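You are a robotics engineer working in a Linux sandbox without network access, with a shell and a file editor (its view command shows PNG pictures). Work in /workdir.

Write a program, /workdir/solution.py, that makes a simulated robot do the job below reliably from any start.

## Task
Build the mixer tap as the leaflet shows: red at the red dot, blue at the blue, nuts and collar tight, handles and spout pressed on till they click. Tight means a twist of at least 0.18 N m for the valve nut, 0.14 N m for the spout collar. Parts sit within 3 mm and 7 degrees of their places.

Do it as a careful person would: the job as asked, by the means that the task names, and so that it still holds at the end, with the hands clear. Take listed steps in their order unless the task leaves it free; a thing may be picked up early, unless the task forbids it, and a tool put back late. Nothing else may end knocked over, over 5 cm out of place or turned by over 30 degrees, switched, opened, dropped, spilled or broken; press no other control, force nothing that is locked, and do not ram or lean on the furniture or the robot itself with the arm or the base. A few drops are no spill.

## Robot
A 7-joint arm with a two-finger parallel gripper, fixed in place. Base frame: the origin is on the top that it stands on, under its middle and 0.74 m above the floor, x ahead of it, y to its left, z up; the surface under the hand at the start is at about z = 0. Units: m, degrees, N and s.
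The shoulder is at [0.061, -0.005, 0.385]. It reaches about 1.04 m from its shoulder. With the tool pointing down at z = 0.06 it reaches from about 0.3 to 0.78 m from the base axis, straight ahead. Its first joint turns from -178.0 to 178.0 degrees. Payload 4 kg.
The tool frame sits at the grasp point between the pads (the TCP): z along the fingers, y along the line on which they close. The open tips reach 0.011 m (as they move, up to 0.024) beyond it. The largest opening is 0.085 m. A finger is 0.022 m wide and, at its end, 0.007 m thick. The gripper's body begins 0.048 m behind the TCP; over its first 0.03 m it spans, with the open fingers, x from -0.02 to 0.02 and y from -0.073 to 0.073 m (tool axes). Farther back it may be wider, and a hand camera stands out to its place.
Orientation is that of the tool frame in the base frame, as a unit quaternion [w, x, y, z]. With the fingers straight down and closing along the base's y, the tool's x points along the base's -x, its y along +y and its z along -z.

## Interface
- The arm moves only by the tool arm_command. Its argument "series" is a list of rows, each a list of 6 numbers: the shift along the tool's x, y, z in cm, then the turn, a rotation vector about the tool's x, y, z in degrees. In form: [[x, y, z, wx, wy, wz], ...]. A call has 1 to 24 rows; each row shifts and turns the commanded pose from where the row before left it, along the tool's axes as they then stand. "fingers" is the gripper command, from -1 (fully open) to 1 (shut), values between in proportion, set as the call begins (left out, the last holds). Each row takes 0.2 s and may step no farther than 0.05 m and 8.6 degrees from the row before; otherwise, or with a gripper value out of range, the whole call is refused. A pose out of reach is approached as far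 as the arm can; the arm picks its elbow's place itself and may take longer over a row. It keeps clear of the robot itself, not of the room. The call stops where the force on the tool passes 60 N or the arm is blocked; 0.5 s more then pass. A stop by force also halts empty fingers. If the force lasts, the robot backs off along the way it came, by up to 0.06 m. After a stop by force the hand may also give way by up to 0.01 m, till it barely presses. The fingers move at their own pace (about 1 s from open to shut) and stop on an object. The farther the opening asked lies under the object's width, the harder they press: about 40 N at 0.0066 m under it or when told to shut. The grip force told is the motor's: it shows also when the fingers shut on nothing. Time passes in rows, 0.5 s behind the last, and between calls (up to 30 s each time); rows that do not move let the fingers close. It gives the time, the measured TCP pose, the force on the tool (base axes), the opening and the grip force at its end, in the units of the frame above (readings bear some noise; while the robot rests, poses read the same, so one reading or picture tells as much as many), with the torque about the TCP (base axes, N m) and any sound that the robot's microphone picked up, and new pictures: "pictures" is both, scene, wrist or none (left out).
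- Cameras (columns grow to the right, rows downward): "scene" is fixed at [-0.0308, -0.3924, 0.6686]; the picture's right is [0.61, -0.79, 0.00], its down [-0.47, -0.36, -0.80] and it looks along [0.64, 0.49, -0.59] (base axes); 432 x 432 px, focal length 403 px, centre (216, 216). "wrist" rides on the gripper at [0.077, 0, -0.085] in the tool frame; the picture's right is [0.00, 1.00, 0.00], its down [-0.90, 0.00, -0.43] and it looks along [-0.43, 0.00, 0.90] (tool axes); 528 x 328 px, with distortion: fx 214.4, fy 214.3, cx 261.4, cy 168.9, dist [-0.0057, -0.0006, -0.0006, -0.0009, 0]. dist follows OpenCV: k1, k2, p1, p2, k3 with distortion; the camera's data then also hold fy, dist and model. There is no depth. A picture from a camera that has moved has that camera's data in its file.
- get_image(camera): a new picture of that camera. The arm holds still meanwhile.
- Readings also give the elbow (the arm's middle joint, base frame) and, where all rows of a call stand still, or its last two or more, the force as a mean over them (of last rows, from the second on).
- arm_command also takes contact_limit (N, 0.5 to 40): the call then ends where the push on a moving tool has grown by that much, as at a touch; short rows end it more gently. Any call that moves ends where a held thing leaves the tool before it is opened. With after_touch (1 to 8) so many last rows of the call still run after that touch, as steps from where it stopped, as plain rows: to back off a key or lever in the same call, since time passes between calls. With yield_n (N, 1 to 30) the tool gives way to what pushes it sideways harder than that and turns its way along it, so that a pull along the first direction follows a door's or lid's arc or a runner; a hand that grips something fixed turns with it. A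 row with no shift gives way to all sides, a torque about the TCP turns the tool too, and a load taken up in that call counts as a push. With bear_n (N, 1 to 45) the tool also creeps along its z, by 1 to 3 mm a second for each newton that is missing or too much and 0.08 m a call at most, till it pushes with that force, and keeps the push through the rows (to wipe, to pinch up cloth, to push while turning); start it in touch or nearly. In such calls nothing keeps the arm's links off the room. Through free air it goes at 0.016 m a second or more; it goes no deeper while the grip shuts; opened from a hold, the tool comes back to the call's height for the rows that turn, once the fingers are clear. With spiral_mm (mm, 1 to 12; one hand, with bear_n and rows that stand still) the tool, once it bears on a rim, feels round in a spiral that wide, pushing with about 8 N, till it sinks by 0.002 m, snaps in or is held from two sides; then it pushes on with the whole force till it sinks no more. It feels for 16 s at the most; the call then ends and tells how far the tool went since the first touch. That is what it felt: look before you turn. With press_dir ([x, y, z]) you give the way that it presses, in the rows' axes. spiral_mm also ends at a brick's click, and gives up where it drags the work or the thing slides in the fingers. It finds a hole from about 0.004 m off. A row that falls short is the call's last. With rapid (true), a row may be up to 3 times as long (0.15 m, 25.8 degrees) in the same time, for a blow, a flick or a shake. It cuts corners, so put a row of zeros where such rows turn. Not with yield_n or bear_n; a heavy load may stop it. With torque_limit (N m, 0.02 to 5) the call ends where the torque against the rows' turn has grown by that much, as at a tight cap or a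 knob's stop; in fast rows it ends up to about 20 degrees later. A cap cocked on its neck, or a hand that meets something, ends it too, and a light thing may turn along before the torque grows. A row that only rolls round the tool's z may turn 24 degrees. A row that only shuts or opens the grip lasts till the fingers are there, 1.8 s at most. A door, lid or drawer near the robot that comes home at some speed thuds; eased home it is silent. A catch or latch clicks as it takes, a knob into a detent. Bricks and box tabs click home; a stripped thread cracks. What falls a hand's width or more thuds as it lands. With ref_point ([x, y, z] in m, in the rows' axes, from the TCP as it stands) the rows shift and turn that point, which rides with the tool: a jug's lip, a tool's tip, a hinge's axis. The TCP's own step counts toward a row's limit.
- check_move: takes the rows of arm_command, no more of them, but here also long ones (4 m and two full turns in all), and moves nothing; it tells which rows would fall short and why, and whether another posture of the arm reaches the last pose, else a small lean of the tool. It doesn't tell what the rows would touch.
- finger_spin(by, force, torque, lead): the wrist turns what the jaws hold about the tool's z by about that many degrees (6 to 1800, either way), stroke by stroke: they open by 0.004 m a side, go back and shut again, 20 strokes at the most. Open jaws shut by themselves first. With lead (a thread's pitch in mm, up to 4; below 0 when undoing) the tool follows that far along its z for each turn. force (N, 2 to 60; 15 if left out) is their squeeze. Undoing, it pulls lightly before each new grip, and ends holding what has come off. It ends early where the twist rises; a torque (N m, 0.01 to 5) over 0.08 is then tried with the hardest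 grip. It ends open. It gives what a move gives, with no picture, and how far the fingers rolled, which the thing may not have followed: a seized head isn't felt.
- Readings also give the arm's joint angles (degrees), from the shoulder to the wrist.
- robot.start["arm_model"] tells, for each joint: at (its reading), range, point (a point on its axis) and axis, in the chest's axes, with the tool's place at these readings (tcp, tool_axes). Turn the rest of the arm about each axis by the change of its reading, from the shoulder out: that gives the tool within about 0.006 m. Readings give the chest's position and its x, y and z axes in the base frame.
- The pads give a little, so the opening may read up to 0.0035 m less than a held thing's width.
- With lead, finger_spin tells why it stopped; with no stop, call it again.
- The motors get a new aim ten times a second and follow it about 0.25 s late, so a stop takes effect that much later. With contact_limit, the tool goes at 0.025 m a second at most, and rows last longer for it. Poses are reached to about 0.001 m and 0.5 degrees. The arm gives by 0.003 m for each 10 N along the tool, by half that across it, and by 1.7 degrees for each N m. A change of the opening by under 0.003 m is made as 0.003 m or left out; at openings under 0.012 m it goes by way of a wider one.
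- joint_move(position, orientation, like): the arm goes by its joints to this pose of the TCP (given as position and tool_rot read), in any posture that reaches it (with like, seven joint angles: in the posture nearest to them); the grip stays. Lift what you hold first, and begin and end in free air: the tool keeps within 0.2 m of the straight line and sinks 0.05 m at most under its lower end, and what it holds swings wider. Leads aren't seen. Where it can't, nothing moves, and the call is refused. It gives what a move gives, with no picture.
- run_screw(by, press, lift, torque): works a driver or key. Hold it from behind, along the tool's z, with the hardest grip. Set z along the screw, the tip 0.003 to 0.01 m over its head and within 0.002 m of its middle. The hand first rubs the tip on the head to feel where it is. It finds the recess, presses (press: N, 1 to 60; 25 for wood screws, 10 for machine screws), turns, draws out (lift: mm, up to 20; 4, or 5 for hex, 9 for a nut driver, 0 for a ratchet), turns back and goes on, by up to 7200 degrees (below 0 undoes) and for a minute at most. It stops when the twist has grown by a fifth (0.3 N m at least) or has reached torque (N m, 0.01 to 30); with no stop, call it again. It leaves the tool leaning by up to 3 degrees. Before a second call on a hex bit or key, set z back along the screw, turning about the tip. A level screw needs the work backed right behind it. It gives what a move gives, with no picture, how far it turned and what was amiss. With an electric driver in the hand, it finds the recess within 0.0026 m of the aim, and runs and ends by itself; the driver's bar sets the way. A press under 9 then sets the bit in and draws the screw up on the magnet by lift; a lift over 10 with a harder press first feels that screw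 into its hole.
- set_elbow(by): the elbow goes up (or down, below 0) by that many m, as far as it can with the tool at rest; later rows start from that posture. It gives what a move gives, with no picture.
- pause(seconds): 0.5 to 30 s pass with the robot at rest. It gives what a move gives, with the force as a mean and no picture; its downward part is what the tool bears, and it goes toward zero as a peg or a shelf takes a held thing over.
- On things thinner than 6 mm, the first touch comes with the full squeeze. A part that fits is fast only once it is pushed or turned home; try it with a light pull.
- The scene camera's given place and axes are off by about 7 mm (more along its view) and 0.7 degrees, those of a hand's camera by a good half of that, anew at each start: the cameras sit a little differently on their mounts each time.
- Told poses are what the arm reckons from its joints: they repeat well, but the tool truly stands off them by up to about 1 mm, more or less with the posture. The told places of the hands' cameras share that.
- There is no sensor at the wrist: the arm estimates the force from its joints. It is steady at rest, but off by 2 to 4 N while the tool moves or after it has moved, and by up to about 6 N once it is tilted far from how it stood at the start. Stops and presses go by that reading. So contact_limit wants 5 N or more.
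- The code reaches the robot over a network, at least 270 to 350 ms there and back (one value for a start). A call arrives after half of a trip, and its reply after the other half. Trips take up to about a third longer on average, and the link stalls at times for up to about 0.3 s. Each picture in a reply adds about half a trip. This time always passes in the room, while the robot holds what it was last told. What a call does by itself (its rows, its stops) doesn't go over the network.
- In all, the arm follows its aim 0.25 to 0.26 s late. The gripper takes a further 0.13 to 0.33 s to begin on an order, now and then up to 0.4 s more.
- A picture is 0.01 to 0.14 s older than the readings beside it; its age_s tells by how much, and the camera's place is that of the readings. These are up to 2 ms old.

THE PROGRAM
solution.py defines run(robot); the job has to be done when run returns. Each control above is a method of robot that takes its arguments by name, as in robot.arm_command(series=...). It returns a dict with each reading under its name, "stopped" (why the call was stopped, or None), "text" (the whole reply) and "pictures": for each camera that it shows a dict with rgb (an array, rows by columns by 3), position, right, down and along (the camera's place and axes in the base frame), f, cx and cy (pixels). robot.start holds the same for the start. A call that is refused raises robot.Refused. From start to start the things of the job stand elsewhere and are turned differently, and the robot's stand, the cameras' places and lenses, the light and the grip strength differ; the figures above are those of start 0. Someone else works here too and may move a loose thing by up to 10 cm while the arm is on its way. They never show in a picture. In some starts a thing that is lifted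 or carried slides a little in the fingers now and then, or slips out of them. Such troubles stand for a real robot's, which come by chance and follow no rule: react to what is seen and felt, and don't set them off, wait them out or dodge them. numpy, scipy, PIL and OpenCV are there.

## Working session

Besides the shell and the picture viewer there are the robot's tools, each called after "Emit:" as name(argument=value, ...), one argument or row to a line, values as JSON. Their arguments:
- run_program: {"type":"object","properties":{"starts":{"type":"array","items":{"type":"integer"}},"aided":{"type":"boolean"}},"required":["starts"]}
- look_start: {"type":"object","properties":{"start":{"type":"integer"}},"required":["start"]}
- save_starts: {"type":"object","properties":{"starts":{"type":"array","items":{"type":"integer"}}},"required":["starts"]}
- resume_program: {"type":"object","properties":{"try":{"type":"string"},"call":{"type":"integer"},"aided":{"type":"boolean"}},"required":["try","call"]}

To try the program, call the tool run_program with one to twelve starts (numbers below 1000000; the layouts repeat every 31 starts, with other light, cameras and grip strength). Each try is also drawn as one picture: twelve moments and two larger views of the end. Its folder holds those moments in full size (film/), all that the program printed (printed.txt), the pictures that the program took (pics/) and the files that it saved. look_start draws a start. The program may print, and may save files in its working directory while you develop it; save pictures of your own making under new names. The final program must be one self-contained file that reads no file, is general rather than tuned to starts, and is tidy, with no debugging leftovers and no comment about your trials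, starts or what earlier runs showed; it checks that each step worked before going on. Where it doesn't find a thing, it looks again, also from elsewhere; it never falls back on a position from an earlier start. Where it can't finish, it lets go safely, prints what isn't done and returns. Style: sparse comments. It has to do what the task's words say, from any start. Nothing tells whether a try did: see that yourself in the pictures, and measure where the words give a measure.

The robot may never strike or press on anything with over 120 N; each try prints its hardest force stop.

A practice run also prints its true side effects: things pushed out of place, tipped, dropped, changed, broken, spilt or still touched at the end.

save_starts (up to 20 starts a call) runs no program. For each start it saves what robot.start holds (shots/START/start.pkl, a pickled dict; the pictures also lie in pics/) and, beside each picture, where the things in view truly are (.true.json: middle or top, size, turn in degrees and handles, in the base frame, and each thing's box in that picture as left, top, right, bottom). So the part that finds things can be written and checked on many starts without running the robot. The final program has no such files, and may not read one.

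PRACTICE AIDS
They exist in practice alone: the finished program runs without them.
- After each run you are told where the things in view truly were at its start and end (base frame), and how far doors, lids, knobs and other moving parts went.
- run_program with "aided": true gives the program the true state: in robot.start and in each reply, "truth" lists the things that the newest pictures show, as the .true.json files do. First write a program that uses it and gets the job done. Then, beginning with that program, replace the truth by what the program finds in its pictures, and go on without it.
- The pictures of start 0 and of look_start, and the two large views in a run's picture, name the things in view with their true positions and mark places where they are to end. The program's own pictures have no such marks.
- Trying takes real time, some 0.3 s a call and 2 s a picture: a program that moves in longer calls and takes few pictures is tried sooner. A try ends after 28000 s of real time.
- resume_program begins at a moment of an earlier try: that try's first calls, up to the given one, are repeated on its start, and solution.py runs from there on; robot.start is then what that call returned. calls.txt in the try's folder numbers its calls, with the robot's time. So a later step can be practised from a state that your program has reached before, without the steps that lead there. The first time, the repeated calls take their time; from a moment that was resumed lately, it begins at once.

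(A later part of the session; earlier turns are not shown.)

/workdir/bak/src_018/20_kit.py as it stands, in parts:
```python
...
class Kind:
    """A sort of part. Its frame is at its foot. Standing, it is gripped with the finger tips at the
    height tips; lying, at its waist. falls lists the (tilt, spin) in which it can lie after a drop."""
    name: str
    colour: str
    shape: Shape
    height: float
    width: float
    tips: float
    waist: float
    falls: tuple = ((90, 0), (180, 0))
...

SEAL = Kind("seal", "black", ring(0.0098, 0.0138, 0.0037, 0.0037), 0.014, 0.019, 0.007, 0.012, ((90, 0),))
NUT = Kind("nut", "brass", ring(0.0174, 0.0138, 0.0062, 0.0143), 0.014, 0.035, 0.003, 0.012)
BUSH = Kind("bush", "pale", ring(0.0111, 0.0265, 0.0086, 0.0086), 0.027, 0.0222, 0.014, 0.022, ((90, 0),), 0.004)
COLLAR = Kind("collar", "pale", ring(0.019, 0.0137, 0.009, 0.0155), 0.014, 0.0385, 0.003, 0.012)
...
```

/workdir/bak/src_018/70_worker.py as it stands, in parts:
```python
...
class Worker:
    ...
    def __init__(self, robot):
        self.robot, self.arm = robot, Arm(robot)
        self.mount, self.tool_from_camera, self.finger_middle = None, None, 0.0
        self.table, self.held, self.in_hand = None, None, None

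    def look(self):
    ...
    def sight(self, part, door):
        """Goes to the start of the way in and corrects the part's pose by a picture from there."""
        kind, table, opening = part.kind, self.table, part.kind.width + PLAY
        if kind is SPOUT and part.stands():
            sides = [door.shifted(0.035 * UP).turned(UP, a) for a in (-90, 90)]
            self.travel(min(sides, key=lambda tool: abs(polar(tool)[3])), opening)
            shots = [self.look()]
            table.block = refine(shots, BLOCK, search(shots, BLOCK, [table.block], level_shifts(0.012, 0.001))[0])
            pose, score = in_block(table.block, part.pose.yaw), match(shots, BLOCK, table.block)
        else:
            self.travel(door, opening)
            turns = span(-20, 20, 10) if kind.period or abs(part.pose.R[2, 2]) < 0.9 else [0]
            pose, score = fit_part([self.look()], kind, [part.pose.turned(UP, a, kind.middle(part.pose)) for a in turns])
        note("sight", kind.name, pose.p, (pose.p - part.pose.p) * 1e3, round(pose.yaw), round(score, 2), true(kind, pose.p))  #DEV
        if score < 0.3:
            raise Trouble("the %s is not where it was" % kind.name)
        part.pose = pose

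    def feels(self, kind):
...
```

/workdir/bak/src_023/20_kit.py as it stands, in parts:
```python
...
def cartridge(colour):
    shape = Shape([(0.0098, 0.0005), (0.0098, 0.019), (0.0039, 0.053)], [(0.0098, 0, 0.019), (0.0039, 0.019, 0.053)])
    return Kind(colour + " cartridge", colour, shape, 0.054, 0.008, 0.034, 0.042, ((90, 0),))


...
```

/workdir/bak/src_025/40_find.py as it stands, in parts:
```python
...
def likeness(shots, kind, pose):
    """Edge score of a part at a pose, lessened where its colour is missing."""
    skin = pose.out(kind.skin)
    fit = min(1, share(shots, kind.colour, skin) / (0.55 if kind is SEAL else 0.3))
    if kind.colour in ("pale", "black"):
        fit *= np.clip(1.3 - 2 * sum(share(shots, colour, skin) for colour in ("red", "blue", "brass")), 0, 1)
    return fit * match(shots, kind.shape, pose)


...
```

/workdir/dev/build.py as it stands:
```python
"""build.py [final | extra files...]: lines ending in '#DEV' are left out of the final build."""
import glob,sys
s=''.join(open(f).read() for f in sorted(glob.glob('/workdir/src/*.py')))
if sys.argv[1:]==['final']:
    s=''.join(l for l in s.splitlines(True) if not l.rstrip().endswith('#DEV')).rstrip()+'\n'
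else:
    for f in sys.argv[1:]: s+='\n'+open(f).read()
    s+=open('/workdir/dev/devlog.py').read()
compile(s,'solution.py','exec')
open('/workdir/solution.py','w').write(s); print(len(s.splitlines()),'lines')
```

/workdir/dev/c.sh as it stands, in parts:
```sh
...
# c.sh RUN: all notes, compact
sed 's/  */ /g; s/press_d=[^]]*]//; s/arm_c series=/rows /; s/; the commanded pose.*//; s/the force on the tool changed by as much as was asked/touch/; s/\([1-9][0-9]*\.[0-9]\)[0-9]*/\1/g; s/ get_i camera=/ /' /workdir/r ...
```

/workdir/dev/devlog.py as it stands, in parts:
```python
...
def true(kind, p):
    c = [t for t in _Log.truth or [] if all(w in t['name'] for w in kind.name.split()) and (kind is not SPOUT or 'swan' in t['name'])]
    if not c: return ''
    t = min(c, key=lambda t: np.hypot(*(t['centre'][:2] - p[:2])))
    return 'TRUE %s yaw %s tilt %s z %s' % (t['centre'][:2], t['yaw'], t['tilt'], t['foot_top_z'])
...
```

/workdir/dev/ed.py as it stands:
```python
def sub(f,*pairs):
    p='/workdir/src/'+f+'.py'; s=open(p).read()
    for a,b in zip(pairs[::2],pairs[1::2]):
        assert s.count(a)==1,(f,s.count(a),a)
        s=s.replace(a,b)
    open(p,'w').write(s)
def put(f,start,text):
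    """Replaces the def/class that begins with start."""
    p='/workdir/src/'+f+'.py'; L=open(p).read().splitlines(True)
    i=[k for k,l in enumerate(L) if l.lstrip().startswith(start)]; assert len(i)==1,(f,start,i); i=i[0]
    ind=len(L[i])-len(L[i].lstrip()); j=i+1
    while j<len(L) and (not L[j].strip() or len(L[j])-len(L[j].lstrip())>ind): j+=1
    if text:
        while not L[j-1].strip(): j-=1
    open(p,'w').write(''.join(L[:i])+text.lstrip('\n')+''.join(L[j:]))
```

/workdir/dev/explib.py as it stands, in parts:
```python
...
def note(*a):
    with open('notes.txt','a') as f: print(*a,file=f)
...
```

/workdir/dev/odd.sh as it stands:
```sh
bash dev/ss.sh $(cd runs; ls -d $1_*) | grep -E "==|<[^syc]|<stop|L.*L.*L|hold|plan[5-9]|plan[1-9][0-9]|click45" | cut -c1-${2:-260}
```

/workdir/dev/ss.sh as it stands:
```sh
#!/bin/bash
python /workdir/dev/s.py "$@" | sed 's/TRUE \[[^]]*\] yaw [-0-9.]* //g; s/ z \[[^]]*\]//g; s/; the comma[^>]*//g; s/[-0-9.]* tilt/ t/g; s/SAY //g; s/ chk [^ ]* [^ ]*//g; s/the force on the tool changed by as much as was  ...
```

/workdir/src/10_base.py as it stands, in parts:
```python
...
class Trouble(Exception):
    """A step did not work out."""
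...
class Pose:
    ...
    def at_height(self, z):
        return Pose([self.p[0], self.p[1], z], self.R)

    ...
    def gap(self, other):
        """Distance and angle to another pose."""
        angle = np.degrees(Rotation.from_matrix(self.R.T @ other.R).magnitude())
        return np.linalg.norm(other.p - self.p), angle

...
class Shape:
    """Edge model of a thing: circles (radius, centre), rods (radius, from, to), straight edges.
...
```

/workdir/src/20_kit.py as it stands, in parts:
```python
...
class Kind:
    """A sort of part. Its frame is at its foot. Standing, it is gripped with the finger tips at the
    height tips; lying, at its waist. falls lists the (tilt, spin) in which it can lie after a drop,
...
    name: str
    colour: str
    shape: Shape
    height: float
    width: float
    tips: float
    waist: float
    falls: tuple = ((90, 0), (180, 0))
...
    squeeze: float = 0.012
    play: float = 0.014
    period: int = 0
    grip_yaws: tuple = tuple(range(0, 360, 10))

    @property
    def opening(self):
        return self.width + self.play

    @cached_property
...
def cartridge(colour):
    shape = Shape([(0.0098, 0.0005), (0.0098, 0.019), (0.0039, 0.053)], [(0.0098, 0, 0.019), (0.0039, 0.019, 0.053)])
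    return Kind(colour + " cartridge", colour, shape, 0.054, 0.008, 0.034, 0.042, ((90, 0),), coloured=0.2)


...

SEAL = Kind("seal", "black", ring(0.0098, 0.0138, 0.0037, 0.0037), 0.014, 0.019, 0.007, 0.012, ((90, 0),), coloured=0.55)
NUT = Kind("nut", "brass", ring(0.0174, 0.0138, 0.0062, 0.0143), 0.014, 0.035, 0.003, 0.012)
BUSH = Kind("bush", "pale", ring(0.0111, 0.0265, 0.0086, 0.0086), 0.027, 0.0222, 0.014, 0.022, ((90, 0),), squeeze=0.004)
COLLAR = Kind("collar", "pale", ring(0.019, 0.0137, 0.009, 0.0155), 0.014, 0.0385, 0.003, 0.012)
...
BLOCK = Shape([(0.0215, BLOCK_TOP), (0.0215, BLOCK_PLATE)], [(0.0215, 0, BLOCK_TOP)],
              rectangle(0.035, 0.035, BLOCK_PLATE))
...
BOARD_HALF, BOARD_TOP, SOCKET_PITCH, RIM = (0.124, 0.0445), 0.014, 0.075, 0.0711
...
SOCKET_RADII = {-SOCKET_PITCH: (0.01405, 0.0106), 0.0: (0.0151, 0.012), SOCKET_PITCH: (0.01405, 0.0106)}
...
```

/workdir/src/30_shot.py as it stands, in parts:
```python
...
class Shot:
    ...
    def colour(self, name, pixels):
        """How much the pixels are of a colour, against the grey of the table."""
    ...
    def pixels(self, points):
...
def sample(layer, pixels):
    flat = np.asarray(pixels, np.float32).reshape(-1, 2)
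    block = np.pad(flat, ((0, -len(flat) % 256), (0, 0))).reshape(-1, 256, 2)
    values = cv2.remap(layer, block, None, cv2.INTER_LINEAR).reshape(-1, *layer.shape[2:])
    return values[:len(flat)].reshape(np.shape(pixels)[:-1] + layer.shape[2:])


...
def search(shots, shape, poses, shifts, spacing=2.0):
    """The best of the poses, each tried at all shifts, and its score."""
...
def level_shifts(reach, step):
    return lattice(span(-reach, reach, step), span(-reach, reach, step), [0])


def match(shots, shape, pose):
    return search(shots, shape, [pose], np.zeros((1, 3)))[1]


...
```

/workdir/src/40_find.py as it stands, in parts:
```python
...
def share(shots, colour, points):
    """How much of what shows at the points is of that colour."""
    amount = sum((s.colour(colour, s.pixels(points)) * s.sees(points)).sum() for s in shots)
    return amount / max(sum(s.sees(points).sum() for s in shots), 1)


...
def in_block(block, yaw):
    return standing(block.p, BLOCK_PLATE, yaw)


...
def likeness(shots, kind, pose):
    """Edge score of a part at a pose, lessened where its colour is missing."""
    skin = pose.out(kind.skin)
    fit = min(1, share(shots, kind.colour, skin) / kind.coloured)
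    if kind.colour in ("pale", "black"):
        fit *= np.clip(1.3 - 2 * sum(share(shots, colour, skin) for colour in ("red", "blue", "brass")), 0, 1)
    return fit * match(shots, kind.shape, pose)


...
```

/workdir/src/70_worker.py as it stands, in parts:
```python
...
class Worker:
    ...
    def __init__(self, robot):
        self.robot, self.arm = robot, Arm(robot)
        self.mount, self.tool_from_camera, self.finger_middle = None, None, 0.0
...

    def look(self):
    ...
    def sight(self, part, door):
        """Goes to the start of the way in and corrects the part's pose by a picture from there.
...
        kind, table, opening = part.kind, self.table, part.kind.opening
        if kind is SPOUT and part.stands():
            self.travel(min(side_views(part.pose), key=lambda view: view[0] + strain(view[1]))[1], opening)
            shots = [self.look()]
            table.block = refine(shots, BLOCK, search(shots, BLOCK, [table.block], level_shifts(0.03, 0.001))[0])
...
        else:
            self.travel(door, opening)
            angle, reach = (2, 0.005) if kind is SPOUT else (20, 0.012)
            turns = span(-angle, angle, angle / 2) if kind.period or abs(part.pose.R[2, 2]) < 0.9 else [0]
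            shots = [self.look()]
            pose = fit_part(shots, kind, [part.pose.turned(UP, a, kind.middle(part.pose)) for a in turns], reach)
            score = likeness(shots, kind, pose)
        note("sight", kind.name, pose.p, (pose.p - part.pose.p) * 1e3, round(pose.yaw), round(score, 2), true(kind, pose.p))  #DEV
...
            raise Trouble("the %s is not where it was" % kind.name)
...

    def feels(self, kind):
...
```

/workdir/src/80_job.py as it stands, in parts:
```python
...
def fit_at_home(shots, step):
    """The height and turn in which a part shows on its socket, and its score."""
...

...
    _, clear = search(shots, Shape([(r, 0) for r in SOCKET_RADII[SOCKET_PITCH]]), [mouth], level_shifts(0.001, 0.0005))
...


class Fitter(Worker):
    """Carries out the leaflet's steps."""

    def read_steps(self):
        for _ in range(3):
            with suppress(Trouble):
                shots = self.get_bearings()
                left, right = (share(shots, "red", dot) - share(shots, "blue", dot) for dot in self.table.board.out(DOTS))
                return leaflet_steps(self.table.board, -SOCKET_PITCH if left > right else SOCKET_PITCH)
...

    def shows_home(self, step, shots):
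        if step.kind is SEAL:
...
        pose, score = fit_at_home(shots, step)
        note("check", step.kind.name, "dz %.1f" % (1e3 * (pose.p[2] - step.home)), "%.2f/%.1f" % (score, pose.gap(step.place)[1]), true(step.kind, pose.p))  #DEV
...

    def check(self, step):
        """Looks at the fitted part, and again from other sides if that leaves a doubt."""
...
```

Emit:
resume_program(
  try="041_start76",
  call=474,
  aided=true,
)

```text
start 76: the program ran to its end; ended at 854 s after 11 calls; force stops 0; side effects: none; picture: runs/042_start76/film.png
truly, at the start (base frame, m): seat seal middle [0.273, 0.281, 0.007], turned -127.0 degrees; red cartridge middle [0.782, 0.134, 0.027], turned 20.0 degrees; valve shroud middle [0.294, -0.013, 0.014], turned -161.0 degrees; seat seal middle [0.664, 0.184, 0.007], turned 133.0 degrees; blue cartridge middle [0.495, 0.145, 0.027], turned -59.0 degrees; valve shroud middle [0.574, 0.121, 0.014], turned 88.0 degrees; spout bush middle [0.144, 0.277, 0.014], turned 69.0 degrees; valve nut middle [0.219, 0.066, 0.007], turned -114.0 degrees; red tap handle middle [0.389, 0.383, 0.014], turned -169.0 degrees; valve nut middle [0.661, -0.018, 0.007], turned 84.0 degrees; blue tap handle middle [0.748, 0.214, 0.014], turned 101.0 degrees; spout collar middle [0.444, 0.297, 0.007], turned 169.0 degrees; swan spout middle [0.525, 0.356, 0.089], turned -91.0 degrees; leaflet middle [0.453, 0.544, 0.133], turned -1.0 degrees
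truly, at the end (base frame, m): valve shroud middle [0.249, -0.021, 0.014], turned 11.0 degrees; blue cartridge middle [0.536, 0.23, 0.081], turned -50.0 degrees; valve shroud middle [0.385, 0.23, 0.074], turned 118.0 degrees; red tap handle middle [0.389, 0.383, 0.014], turned -169.0 degrees; valve nut middle [0.535, 0.23, 0.071], turned 86.0 degrees; blue tap handle middle [0.748, 0.214, 0.014], turned 101.0 degrees; spout collar middle [0.46, 0.23, 0.071], turned -76.0 degrees; swan spout middle [0.527, 0.364, 0.089], turned -102.0 degrees
s w 0.0441 z 0.0298  [0.294, -0.013] yaw -161.0 tilt 0 z [0.0, 0.027]
None w 0.0435 z 0.0400  [0.295, -0.012] yaw -163.0 tilt 0 z [0.0, 0.027]
None w 0.0435 z 0.0495  [0.295, -0.012] yaw -163.0 tilt 0 z [0.009, 0.036]
None w 0.0435 z 0.0599  [0.294, -0.012] yaw -163.0 tilt 0 z [0.02, 0.047]
None w 0.0435 z 0.0695  [0.283, -0.007] yaw 138.0 tilt 18 z [-0.003, 0.042]
stopped in row 1: the held thi w 0.0324 z 0.0707  [0.249, -0.021] yaw 11.0 tilt 0 z [0.0, 0.027]
```

```bash
cd /workdir && grep -c "misses" src/70_worker.py; cat > tmp/e.py <<'EOF'
import sys; sys.path.insert(0,'/workdir/dev')
from ed import *
sub('70_worker','''search(shots, BLOCK, [table.block], level_shifts(0.012, 0.001))[0])
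            pose, score = in_block(table.block, part.pose.yaw), match(shots, BLOCK, table.block)
''','''search(shots, BLOCK, [table.block], level_shifts(0.03, 0.001))[0])
            pose = in_block(table.block, part.pose.yaw)
            score = 1.8 * match(shots, BLOCK, table.block) * share(shots, "wood", pose.p + level_shifts(0.03, 0.005))
''','''        if score < 0.3:
            raise Trouble("the %s is not where it was" % kind.name)
        part.pose = pose
''','''        if score < 0.3 * 0.8 ** self.misses:
            self.misses += 1
            raise Trouble("the %s is not where it was" % kind.name)
        part.pose, self.misses = pose, 0
''','''        self.table, self.held, self.in_hand = None, None, None
''','''        self.table, self.held, self.in_hand, self.misses = None, None, None, 0
''','''"""Goes to the start of the way in and corrects the part's pose by a picture from there."""''',
'''"""Goes to the start of the way in and corrects the part's pose by a picture from there.
        A faint match counts for more once a look round has found the part again."""''')
sub('40_find','''/ (0.55 if kind is SEAL else 0.3))''','''/ kind.coloured)''')
sub('20_kit','''    squeeze: float = 0.012
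''','''    coloured: float = 0.3
    squeeze: float = 0.012
''','''0.034, 0.042, ((90, 0),))''','''0.034, 0.042, ((90, 0),), coloured=0.2)''',
'''0.007, 0.012, ((90, 0),))''','''0.007, 0.012, ((90, 0),), coloured=0.55)''',
'''((90, 0),), 0.004)''','''((90, 0),), squeeze=0.004)''',
'''falls lists the (tilt, spin) in which it can lie after a drop."""''','''falls lists the (tilt, spin) in which it can lie after a drop,
    and coloured is the least share of it that shows its colour."""''')
put('80_job','def shows_home','''
    def shows_home(self, step, shots):
        if step.kind is SEAL:
            return shows_seal(shots, step.place.at_height(RIM))
        pose, score = fit_at_home(shots, step)
        note("check", step.kind.name, "dz %.1f" % (1e3 * (pose.p[2] - step.home)), "%.2f/%.1f" % (score, pose.gap(step.place)[1]), true(step.kind, pose.p))  #DEV
        return pose.p[2] < step.home + 0.005 and pose.gap(step.place)[1] < 6 and score > (0.15 if step.click else 0.26)
''')
sub('80_job','''class Fitter(Worker)''','''def shows_seal(shots, mouth):
    """Whether a socket's rim is clear and a seal hides the chrome that glints at its bottom."""
    _, clear = search(shots, Shape([(r, 0) for r in SOCKET_RADII[SOCKET_PITCH]]), [mouth], level_shifts(0.001, 0.0005))
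    inside = mouth.p + level_shifts(0.005, 0.001)
    glint = np.mean([sample(shot.busy, shot.pixels(inside)) for shot in shots])
    note("seal check %.2f %.2f" % (clear, glint), true(SEAL, mouth.p))  #DEV
    return clear > 0.55 and glint < 0.5


class Fitter(Worker)''')
EOF
python tmp/e.py; python dev/build.py; cp -r src bak/src_043
```

```text
0
1819 lines
```

Emit:
run_program(
  starts=[78,79,81,82,85,75],
  aided=true,
)

```text
start 78: the program ran to its end; ended at 31 s after 19 calls; force stops 0; side effects: none; picture: runs/043_start78/film.png
truly, at the start (base frame, m): seat seal middle [0.416, 0.48, 0.007], turned 1.0 degrees; red cartridge middle [0.483, 0.199, 0.027], turned 168.0 degrees; valve shroud middle [0.309, 0.046, 0.014], turned -128.0 degrees; seat seal middle [0.784, 0.091, 0.007], turned -119.0 degrees; blue cartridge middle [0.352, 0.107, 0.027], turned -105.0 degrees; valve shroud middle [0.588, 0.049, 0.014], turned -51.0 degrees; spout bush middle [0.168, 0.284, 0.014], turned 10.0 degrees; valve nut middle [0.262, 0.145, 0.007], turned 69.0 degrees; red tap handle middle [0.351, 0.387, 0.014], turned 74.0 degrees; valve nut middle [0.577, 0.128, 0.007], turned 22.0 degrees; blue tap handle middle [0.699, 0.295, 0.014], turned -2.0 degrees; spout collar middle [0.438, 0.352, 0.007], turned 126.0 degrees; swan spout middle [0.526, 0.42, 0.089], turned -95.0 degrees
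truly, at the end (base frame, m): seat seal middle [0.416, 0.48, 0.007], turned 1.0 degrees; red cartridge middle [0.483, 0.199, 0.027], turned 168.0 degrees; valve shroud middle [0.309, 0.046, 0.014], turned -128.0 degrees; seat seal middle [0.784, 0.091, 0.007], turned -119.0 degrees; blue cartridge middle [0.352, 0.107, 0.027], turned -105.0 degrees; valve shroud middle [0.588, 0.049, 0.014], turned -51.0 degrees; spout bush middle [0.168, 0.284, 0.014], turned 10.0 degrees; valve nut middle [0.262, 0.145, 0.007], turned 69.0 degrees; red tap handle middle [0.351, 0.387, 0.014], turned 74.0 degrees; valve nut middle [0.577, 0.128, 0.007], turned 22.0 degrees; blue tap handle middle [0.699, 0.295, 0.014], turned -2.0 degrees; spout collar middle [0.438, 0.352, 0.007], turned 126.0 degrees; swan spout middle [0.526, 0.42, 0.089], turned -95.0 degrees; spout block middle [0.573, 0.415, 0.024], turned -5.0 degrees; leaflet middle [0.48, 0.611, 0.133], turned 0.0 degrees
Stopped: the tap's board was not found. Not done: seal, seal, red cartridge, blue cartridge, nut, nut, bush, collar, shroud, shroud, red handle, blue handle, spout.

start 79: the program ran to its end; ended at 1378 s after 756 calls; force stops 0; side effects: none; picture: runs/043_start79/film.png
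truly, at the start (base frame, m): seat seal middle [0.323, -0.232, 0.007], turned 144.0 degrees; red cartridge middle [0.476, -0.201, 0.027], turned 96.0 degrees; valve shroud middle [0.286, 0.011, 0.014], turned -115.0 degrees; seat seal middle [0.593, -0.341, 0.007], turned 15.0 degrees; blue cartridge middle [0.219, -0.126, 0.027], turned 126.0 degrees; valve shroud middle [0.42, -0.269, 0.014], turned -82.0 degrees; spout bush middle [0.402, -0.091, 0.014], turned -69.0 degrees; valve nut middle [0.295, -0.106, 0.007], turned -90.0 degrees; red tap handle middle [0.351, 0.065, 0.014], turned 101.0 degrees; valve nut middle [0.646, -0.304, 0.007], turned -168.0 degrees; blue tap handle middle [0.715, -0.195, 0.014], turned -55.0 degrees; spout collar middle [0.524, 0.005, 0.007], turned -25.0 degrees; swan spout middle [0.576, -0.019, 0.089], turned -115.0 degrees; spout block middle [0.619, -0.039, 0.024], turned -25.0 degrees
truly, at the end (base frame, m): valve shroud middle [0.541, -0.145, 0.074], turned -130.0 degrees; valve shroud middle [0.435, -0.039, 0.074], turned -47.0 degrees; red tap handle middle [0.435, -0.039, 0.104], turned 45.0 degrees; blue tap handle middle [0.541, -0.144, 0.104], turned -44.0 degrees; spout collar middle [0.488, -0.092, 0.071], turned -111.0 degrees; swan spout middle [0.456, -0.125, 0.129], turned -44.0 degrees; spout block middle [0.618, -0.041, 0.024], turned -27.0 degrees; leaflet middle [0.688, 0.135, 0.133], turned -43.0 degrees
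Trying the blue cartridge again: stopped in row 10: the held thing left the tool; the commanded pose is now the measured one.
Trying the blue cartridge again: stopped in row 7: the held thing left the tool; the commanded pose is now the measured one.
Trying the blue cartridge again: stopped in row 10: the held thing left the tool; the commanded pose is now the measured one.
Trying the blue cartridge again: stopped in row 9: the held thing left the tool; the commanded pose is now the measured one.
Trying the bush again: stopped in row 4: the held thing left the tool; the commanded pose is now the measured one.
The tap is built.

start 81: the program ran to its end; ended at 980 s after 587 calls; force stops 0; side effects: none; picture: runs/043_start81/film.png
truly, at the start (base frame, m): seat seal middle [0.359, 0.39, 0.007], turned 6.0 degrees; red cartridge middle [0.527, 0.171, 0.027], turned -34.0 degrees; valve shroud middle [0.354, 0.036, 0.014], turned -171.0 degrees; seat seal middle [0.653, 0.224, 0.007], turned 72.0 degrees; blue cartridge middle [0.289, 0.133, 0.027], turned -2.0 degrees; valve shroud middle [0.867, 0.369, 0.014], turned 179.0 degrees; spout bush middle [0.52, 0.11, 0.014], turned -117.0 degrees; valve nut middle [0.279, 0.332, 0.007], turned 131.0 degrees; red tap handle middle [0.285, 0.424, 0.014], turned -93.0 degrees; valve nut middle [0.823, 0.196, 0.007], turned 136.0 degrees; blue tap handle middle [0.758, 0.325, 0.014], turned 101.0 degrees; spout collar middle [0.443, 0.371, 0.007], turned 98.0 degrees; swan spout middle [0.57, 0.399, 0.089], turned -64.0 degrees
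truly, at the end (base frame, m): valve shroud middle [0.436, 0.28, 0.074], turned -141.0 degrees; valve shroud middle [0.585, 0.28, 0.074], turned -80.0 degrees; red tap handle middle [0.435, 0.28, 0.104], turned -90.0 degrees; blue tap handle middle [0.584, 0.279, 0.104], turned 89.0 degrees; spout collar middle [0.51, 0.28, 0.071], turned 75.0 degrees; swan spout middle [0.507, 0.234, 0.129], turned -3.0 degrees; spout block middle [0.613, 0.419, 0.024], turned 25.0 degrees; leaflet middle [0.554, 0.597, 0.133], turned 2.0 degrees
The tap is built.

start 82: the program ran to its end; ended at 919 s after 517 calls; force stops 0; side effects: none; picture: runs/043_start82/film.png
truly, at the start (base frame, m): seat seal middle [0.125, -0.227, 0.007], turned 141.0 degrees; red cartridge middle [0.218, -0.717, 0.027], turned 139.0 degrees; valve shroud middle [0.285, -0.175, 0.014], turned -102.0 degrees; seat seal middle [0.168, -0.49, 0.007], turned -36.0 degrees; blue cartridge middle [0.209, -0.286, 0.027], turned -112.0 degrees; valve shroud middle [0.09, -0.574, 0.014], turned -19.0 degrees; spout bush middle [0.292, -0.691, 0.014], turned 121.0 degrees; valve nut middle [0.311, -0.087, 0.007], turned 120.0 degrees; red tap handle middle [0.337, -0.256, 0.014], turned -113.0 degrees; valve nut middle [0.219, -0.766, 0.007], turned 175.0 degrees; blue tap handle middle [0.36, -0.674, 0.014], turned 25.0 degrees; spout collar middle [0.304, -0.403, 0.007], turned -111.0 degrees; swan spout middle [0.392, -0.53, 0.089], turned 171.0 degrees; leaflet middle [0.564, -0.41, 0.133], turned -91.0 degrees; spout block middle [0.385, -0.576, 0.024], turned -99.0 degrees
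truly, at the end (base frame, m): valve shroud middle [0.23, -0.536, 0.074], turned -131.0 degrees; valve shroud middle [0.231, -0.385, 0.074], turned 1.0 degrees; red tap handle middle [0.23, -0.385, 0.104], turned -90.0 degrees; blue tap handle middle [0.231, -0.535, 0.104], turned 89.0 degrees; spout collar middle [0.23, -0.46, 0.071], turned -173.0 degrees; swan spout middle [0.185, -0.46, 0.129], turned -90.0 degrees; spout block middle [0.384, -0.577, 0.024], turned -98.0 degrees; leaflet middle [0.564, -0.41, 0.133], turned -91.0 degrees
The tap is built.

start 85: the program ran to its end; ended at 1007 s after 545 calls; force stops 0; side effects: none; picture: runs/043_start85/film.png
truly, at the start (base frame, m): seat seal middle [0.405, 0.141, 0.007], turned 163.0 degrees; red cartridge middle [0.751, 0.32, 0.027], turned -58.0 degrees; valve shroud middle [0.332, 0.138, 0.014], turned -72.0 degrees; seat seal middle [0.568, 0.06, 0.007], turned 147.0 degrees; blue cartridge middle [0.375, 0.063, 0.027], turned -153.0 degrees; valve shroud middle [0.662, 0.114, 0.014], turned 35.0 degrees; spout bush middle [0.134, 0.33, 0.014], turned -70.0 degrees; valve nut middle [0.197, 0.062, 0.007], turned -155.0 degrees; red tap handle middle [0.231, 0.256, 0.014], turned 98.0 degrees; valve nut middle [0.732, 0.164, 0.007], turned -28.0 degrees; blue tap handle middle [0.657, 0.216, 0.014], turned -168.0 degrees; spout collar middle [0.393, 0.318, 0.007], turned 144.0 degrees; swan spout middle [0.499, 0.329, 0.089], turned -76.0 degrees; leaflet middle [0.532, 0.523, 0.133], turned 2.0 degrees; spout block middle [0.545, 0.34, 0.024], turned 14.0 degrees
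truly, at the end (base frame, m): valve shroud middle [0.385, 0.23, 0.074], turned -62.0 degrees; valve shroud middle [0.536, 0.23, 0.074], turned 55.0 degrees; red tap handle middle [0.384, 0.23, 0.104], turned 90.0 degrees; blue tap handle middle [0.535, 0.23, 0.104], turned 180.0 degrees; spout collar middle [0.46, 0.23, 0.071], turned 94.0 degrees; swan spout middle [0.46, 0.184, 0.129], turned -1.0 degrees; spout block middle [0.546, 0.34, 0.024], turned 11.0 degrees; leaflet middle [0.532, 0.523, 0.133], turned 2.0 degrees
The tap is built.

start 75: the program ran to its end; ended at 979 s after 522 calls; force stops 0; side effects: none; picture: runs/043_start75/film.png
truly, at the start (base frame, m): seat seal middle [0.401, 0.642, 0.007], turned -148.0 degrees; red cartridge middle [-0.074, 0.289, 0.027], turned -103.0 degrees; valve shroud middle [0.131, 0.568, 0.014], turned 54.0 degrees; seat seal middle [0.384, 0.487, 0.007], turned -47.0 degrees; blue cartridge middle [0.493, 0.622, 0.027], turned -142.0 degrees; valve shroud middle [0.049, 0.528, 0.014], turned -138.0 degrees; spout bush middle [0.272, 0.592, 0.014], turned -120.0 degrees; valve nut middle [0.206, 0.751, 0.007], turned 71.0 degrees; red tap handle middle [0.457, 0.532, 0.014], turned 180.0 degrees; valve nut middle [0.08, 0.437, 0.007], turned 10.0 degrees; blue tap handle middle [0.099, 0.343, 0.014], turned -32.0 degrees; spout collar middle [0.292, 0.39, 0.007], turned -140.0 degrees; swan spout middle [0.248, 0.353, 0.089], turned 130.0 degrees; leaflet middle [0.433, 0.247, 0.133], turned -134.0 degrees; spout block middle [0.212, 0.322, 0.024], turned -140.0 degrees
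truly, at the end (base frame, m): valve shroud middle [0.315, 0.556, 0.074], turned 39.0 degrees; valve shroud middle [0.209, 0.449, 0.074], turned -153.0 degrees; red tap handle middle [0.315, 0.555, 0.104], turned -136.0 degrees; blue tap handle middle [0.208, 0.448, 0.104], turned -45.0 degrees; spout collar middle [0.262, 0.502, 0.071], turned -164.0 degrees; swan spout middle [0.229, 0.534, 0.129], turned -134.0 degrees; spout block middle [0.213, 0.323, 0.024], turned -143.0 degrees; leaflet middle [0.433, 0.247, 0.133], turned -134.0 degrees
The tap is built.
```

```bash
cd /workdir; cut -c1-260 runs/043_start78/notes.txt | head -14; bash dev/odd.sh 043 330; awk '/STEP spout/{s=1} s' runs/043_start81/notes.txt | grep -v "get_i\|check series" | sed 's/press_d=\[[^]]*\]//; s/arm_c series=//; s/ j\[[^]]*\]//; s/stopped in row.*/STOP/' | cut -c1-130 | tail -34
```

```text
  #1 get_i camera=wrist  
  #2 get_i camera=scene  
  #3 arm_c series=24 fingers=-1.0 7.0 [0.3031,0.2345,0.3308] [0.5,0.4,-1.2] 0.0851 0.1 tz -0.16 j[176,-13,126,113,12,60,-63] 
  #4 arm_c series=10 fingers=-1.0 10.1 [0.2102,0.2719,0.3115] [-0.4,0.8,-1.8] 0.0851 0.0 tz -0.11 j[176,-19,102,120,22,58,-176] 
  #5 get_i camera=wrist  
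  #6 arm_c series=4 fingers=-1.0 12.1 [0.275,0.1638,0.3095] [-2.7,1.5,-1.6] 0.0851 0.1 tz -0.07 j[138,-21,84,126,25,58,-158] 
  #7 get_i camera=wrist  
  #8 arm_c series=6 fingers=-1.0 15.3 [0.46,0.1134,0.312] [-0.8,0.7,-1.4] 0.0851 0.0 tz -0.15 j[149,-36,109,102,37,70,-141] 
  #9 get_i camera=wrist  
  #10 arm_c series=7 fingers=-1.0 18.7 [0.7098,0.1078,0.3101] [-1.4,0.4,-0.4] 0.0851 0.1 tz -0.13 j[173,-62,121,38,49,95,-115] 
  #11 get_i camera=wrist  
  #12 arm_c series=5 fingers=-1.0 22.0 [0.703,0.153,0.31] [0.0,-0.1,-1.1] 0.0851 0.1 tz -0.16 j[175,-71,90,38,78,105,-125] out of reach, approached as far as the arm can: row 3 (row 3: joint 1 at its end (1 is at the shoulder); short by 0.03 m and 0.0 degrees)
  #13 get_i camera=wrist  
  #14 get_i camera=scene  
== 043_start75
blue car: T hold(0.22,0.44@0) T L-0.6
bush: plan5.6/5.4 T T L-0.7
== 043_start78 <cpu 2>
== 043_start79
blue car: T <stopped in row 10: the held thing left the tool> <close 90 5] yaw  t 90> plan14.3/1.5 T T #148heard: thud | stopped in row 7 <stopped in row 7: the held thing left the tool> <close 90 w  t 90> plan7.8/3.4 T <stopped in row 10: the held thing left the tool> <close 90 aw  t 90> plan16.2/8.8 T plan10.2 plan4.5/12.5 T T
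bush: plan5.6/11.6 T <stopped in row 4: the held thing left the tool> <close 0 3] yaw  t 0> T L0.1
== 043_start81
blue han: T T L0.1 click45
== 043_start82
red cart: T hold(0.30,0.50@0) T L-0.9
== 043_start85
STEP spout 0
plan cost 1.3 gap 14.0 [  0.6932  37.1816   0.1282 -11.3567   0.      -0.    ] [0.   0.   0.06]
  #562 1 929.0 [0.5858,0.2791,0.1492] [-0.3,0.3,0.0] 0.0 29.7 tz 0.28 
  #563 10 fingers=0.012 932.6 [0.6132,0.4198,0.2109] [-1.3,-0.4,0.0] 0.042 0.1 tz 0.18 
sight spout [0.6133 0.4186 0.006 ] [ 0.9814 -0.3532  0.    ] -154 0.48 TRUE [0.57, 0.399] yaw -64.0 tilt 1 z [0.006, 0.173]
  #565 14 936.9 [0.6139,0.4182,0.1895] [-0.6,1.5,0.5] 0.042 0.0 tz 0.08 
  #566 4 contact=8 940.3 [0.613,0.4188,0.1269] [0.2,1.5,0.6] 0.042 0.0 tz 0.28 
  #567 3 941.7 [0.6132,0.4188,0.1289] [0.7,1.3,-0.1] 0.042 0.2 tz 0.12 
  #568 1 fingers=0.906 943.5 [0.6132,0.4187,0.1288] [0.7,1.4,-0.1] 0.016 39.7 tz 0.13 
in hand [ -0.0936   0.289  123.0794] 0.016
  #570 11 947.0 [0.6131,0.4185,0.1873] [0.8,1.7,-1.3] 0.016 39.8 tz 0.25 
plan cost 1.5 gap 14.0 [ 0.5301 31.8374  0.1701 57.9566  0.0619 -0.0056] [0.   0.   0.06]
  #572 16 951.8 [0.5109,0.2801,0.2304] [-0.2,1.1,-0.5] 0.016 39.5 tz 0.32 
  #573 3 953.2 [0.5107,0.2795,0.228] [0.1,1.1,-1.0] 0.016 39.6 tz 0.3 
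  #574 22 contact=5 958.4 [0.5112,0.2798,0.169] [0.9,0.5,0.6] 0.016 39.8 tz 0.17 STOP
lowered -1.1 [-0.1182 -0.4019] aimed [0. 0.] True
  #575 1 fingers=0.012 960.1 [0.5112,0.2799,0.1689] [0.7,0.5,0.3] 0.042 0.1 tz 0.17 
  #576 4 961.7 [0.5105,0.2793,0.2388] [-1.3,0.7,0.0] 0.042 0.1 tz 0.17 
SAY yaw 1.1 0.64  0.231] yaw -3.0 til
  #578 4 963.8 [0.5116,0.2799,0.1685] [0.7,1.0,-0.2] 0.042 0.0 tz 0.38 
  #579 1 fingers=0.906 965.6 [0.5117,0.2797,0.1681] [0.9,0.9,-0.4] 0.016 39.7 tz 0.37 
  #580 8 bear_n=20  968.1 [0.5123,0.2805,0.1674] [-2.4,-2.0,19.9] 0.016 39.7 tz 0.38 
  #581 8 bear_n=32  970.5 [0.5106,0.284,0.1661] [-10.8,-1.0,31.6] 0.016 39.5 tz 0.11 heard: snap
click at 32
  #582 1 fingers=0.012 972.5 [0.5104,0.2841,0.166] [0.4,0.8,0.4] 0.042 0.0 tz 0.26 
  #583 4 974.2 [0.5121,0.2797,0.2329] [0.5,2.1,-0.1] 0.042 0.1 tz 0.22 
  #585 12 977.9 [0.5105,0.2847,0.2616] [0.3,0.3,-0.6] 0.042 0.1 tz 0.24 
check spout dz -0.2 0.55/3.7 TRUE [0.507, 0.234] yaw -3.0 tilt 0 z [0.047, 0.211]
  #587 2 979.8 [0.5108,0.2845,0.311] [-0.4,1.9,0.2] 0.042 0.0 tz 0.17 
cpu 33
```

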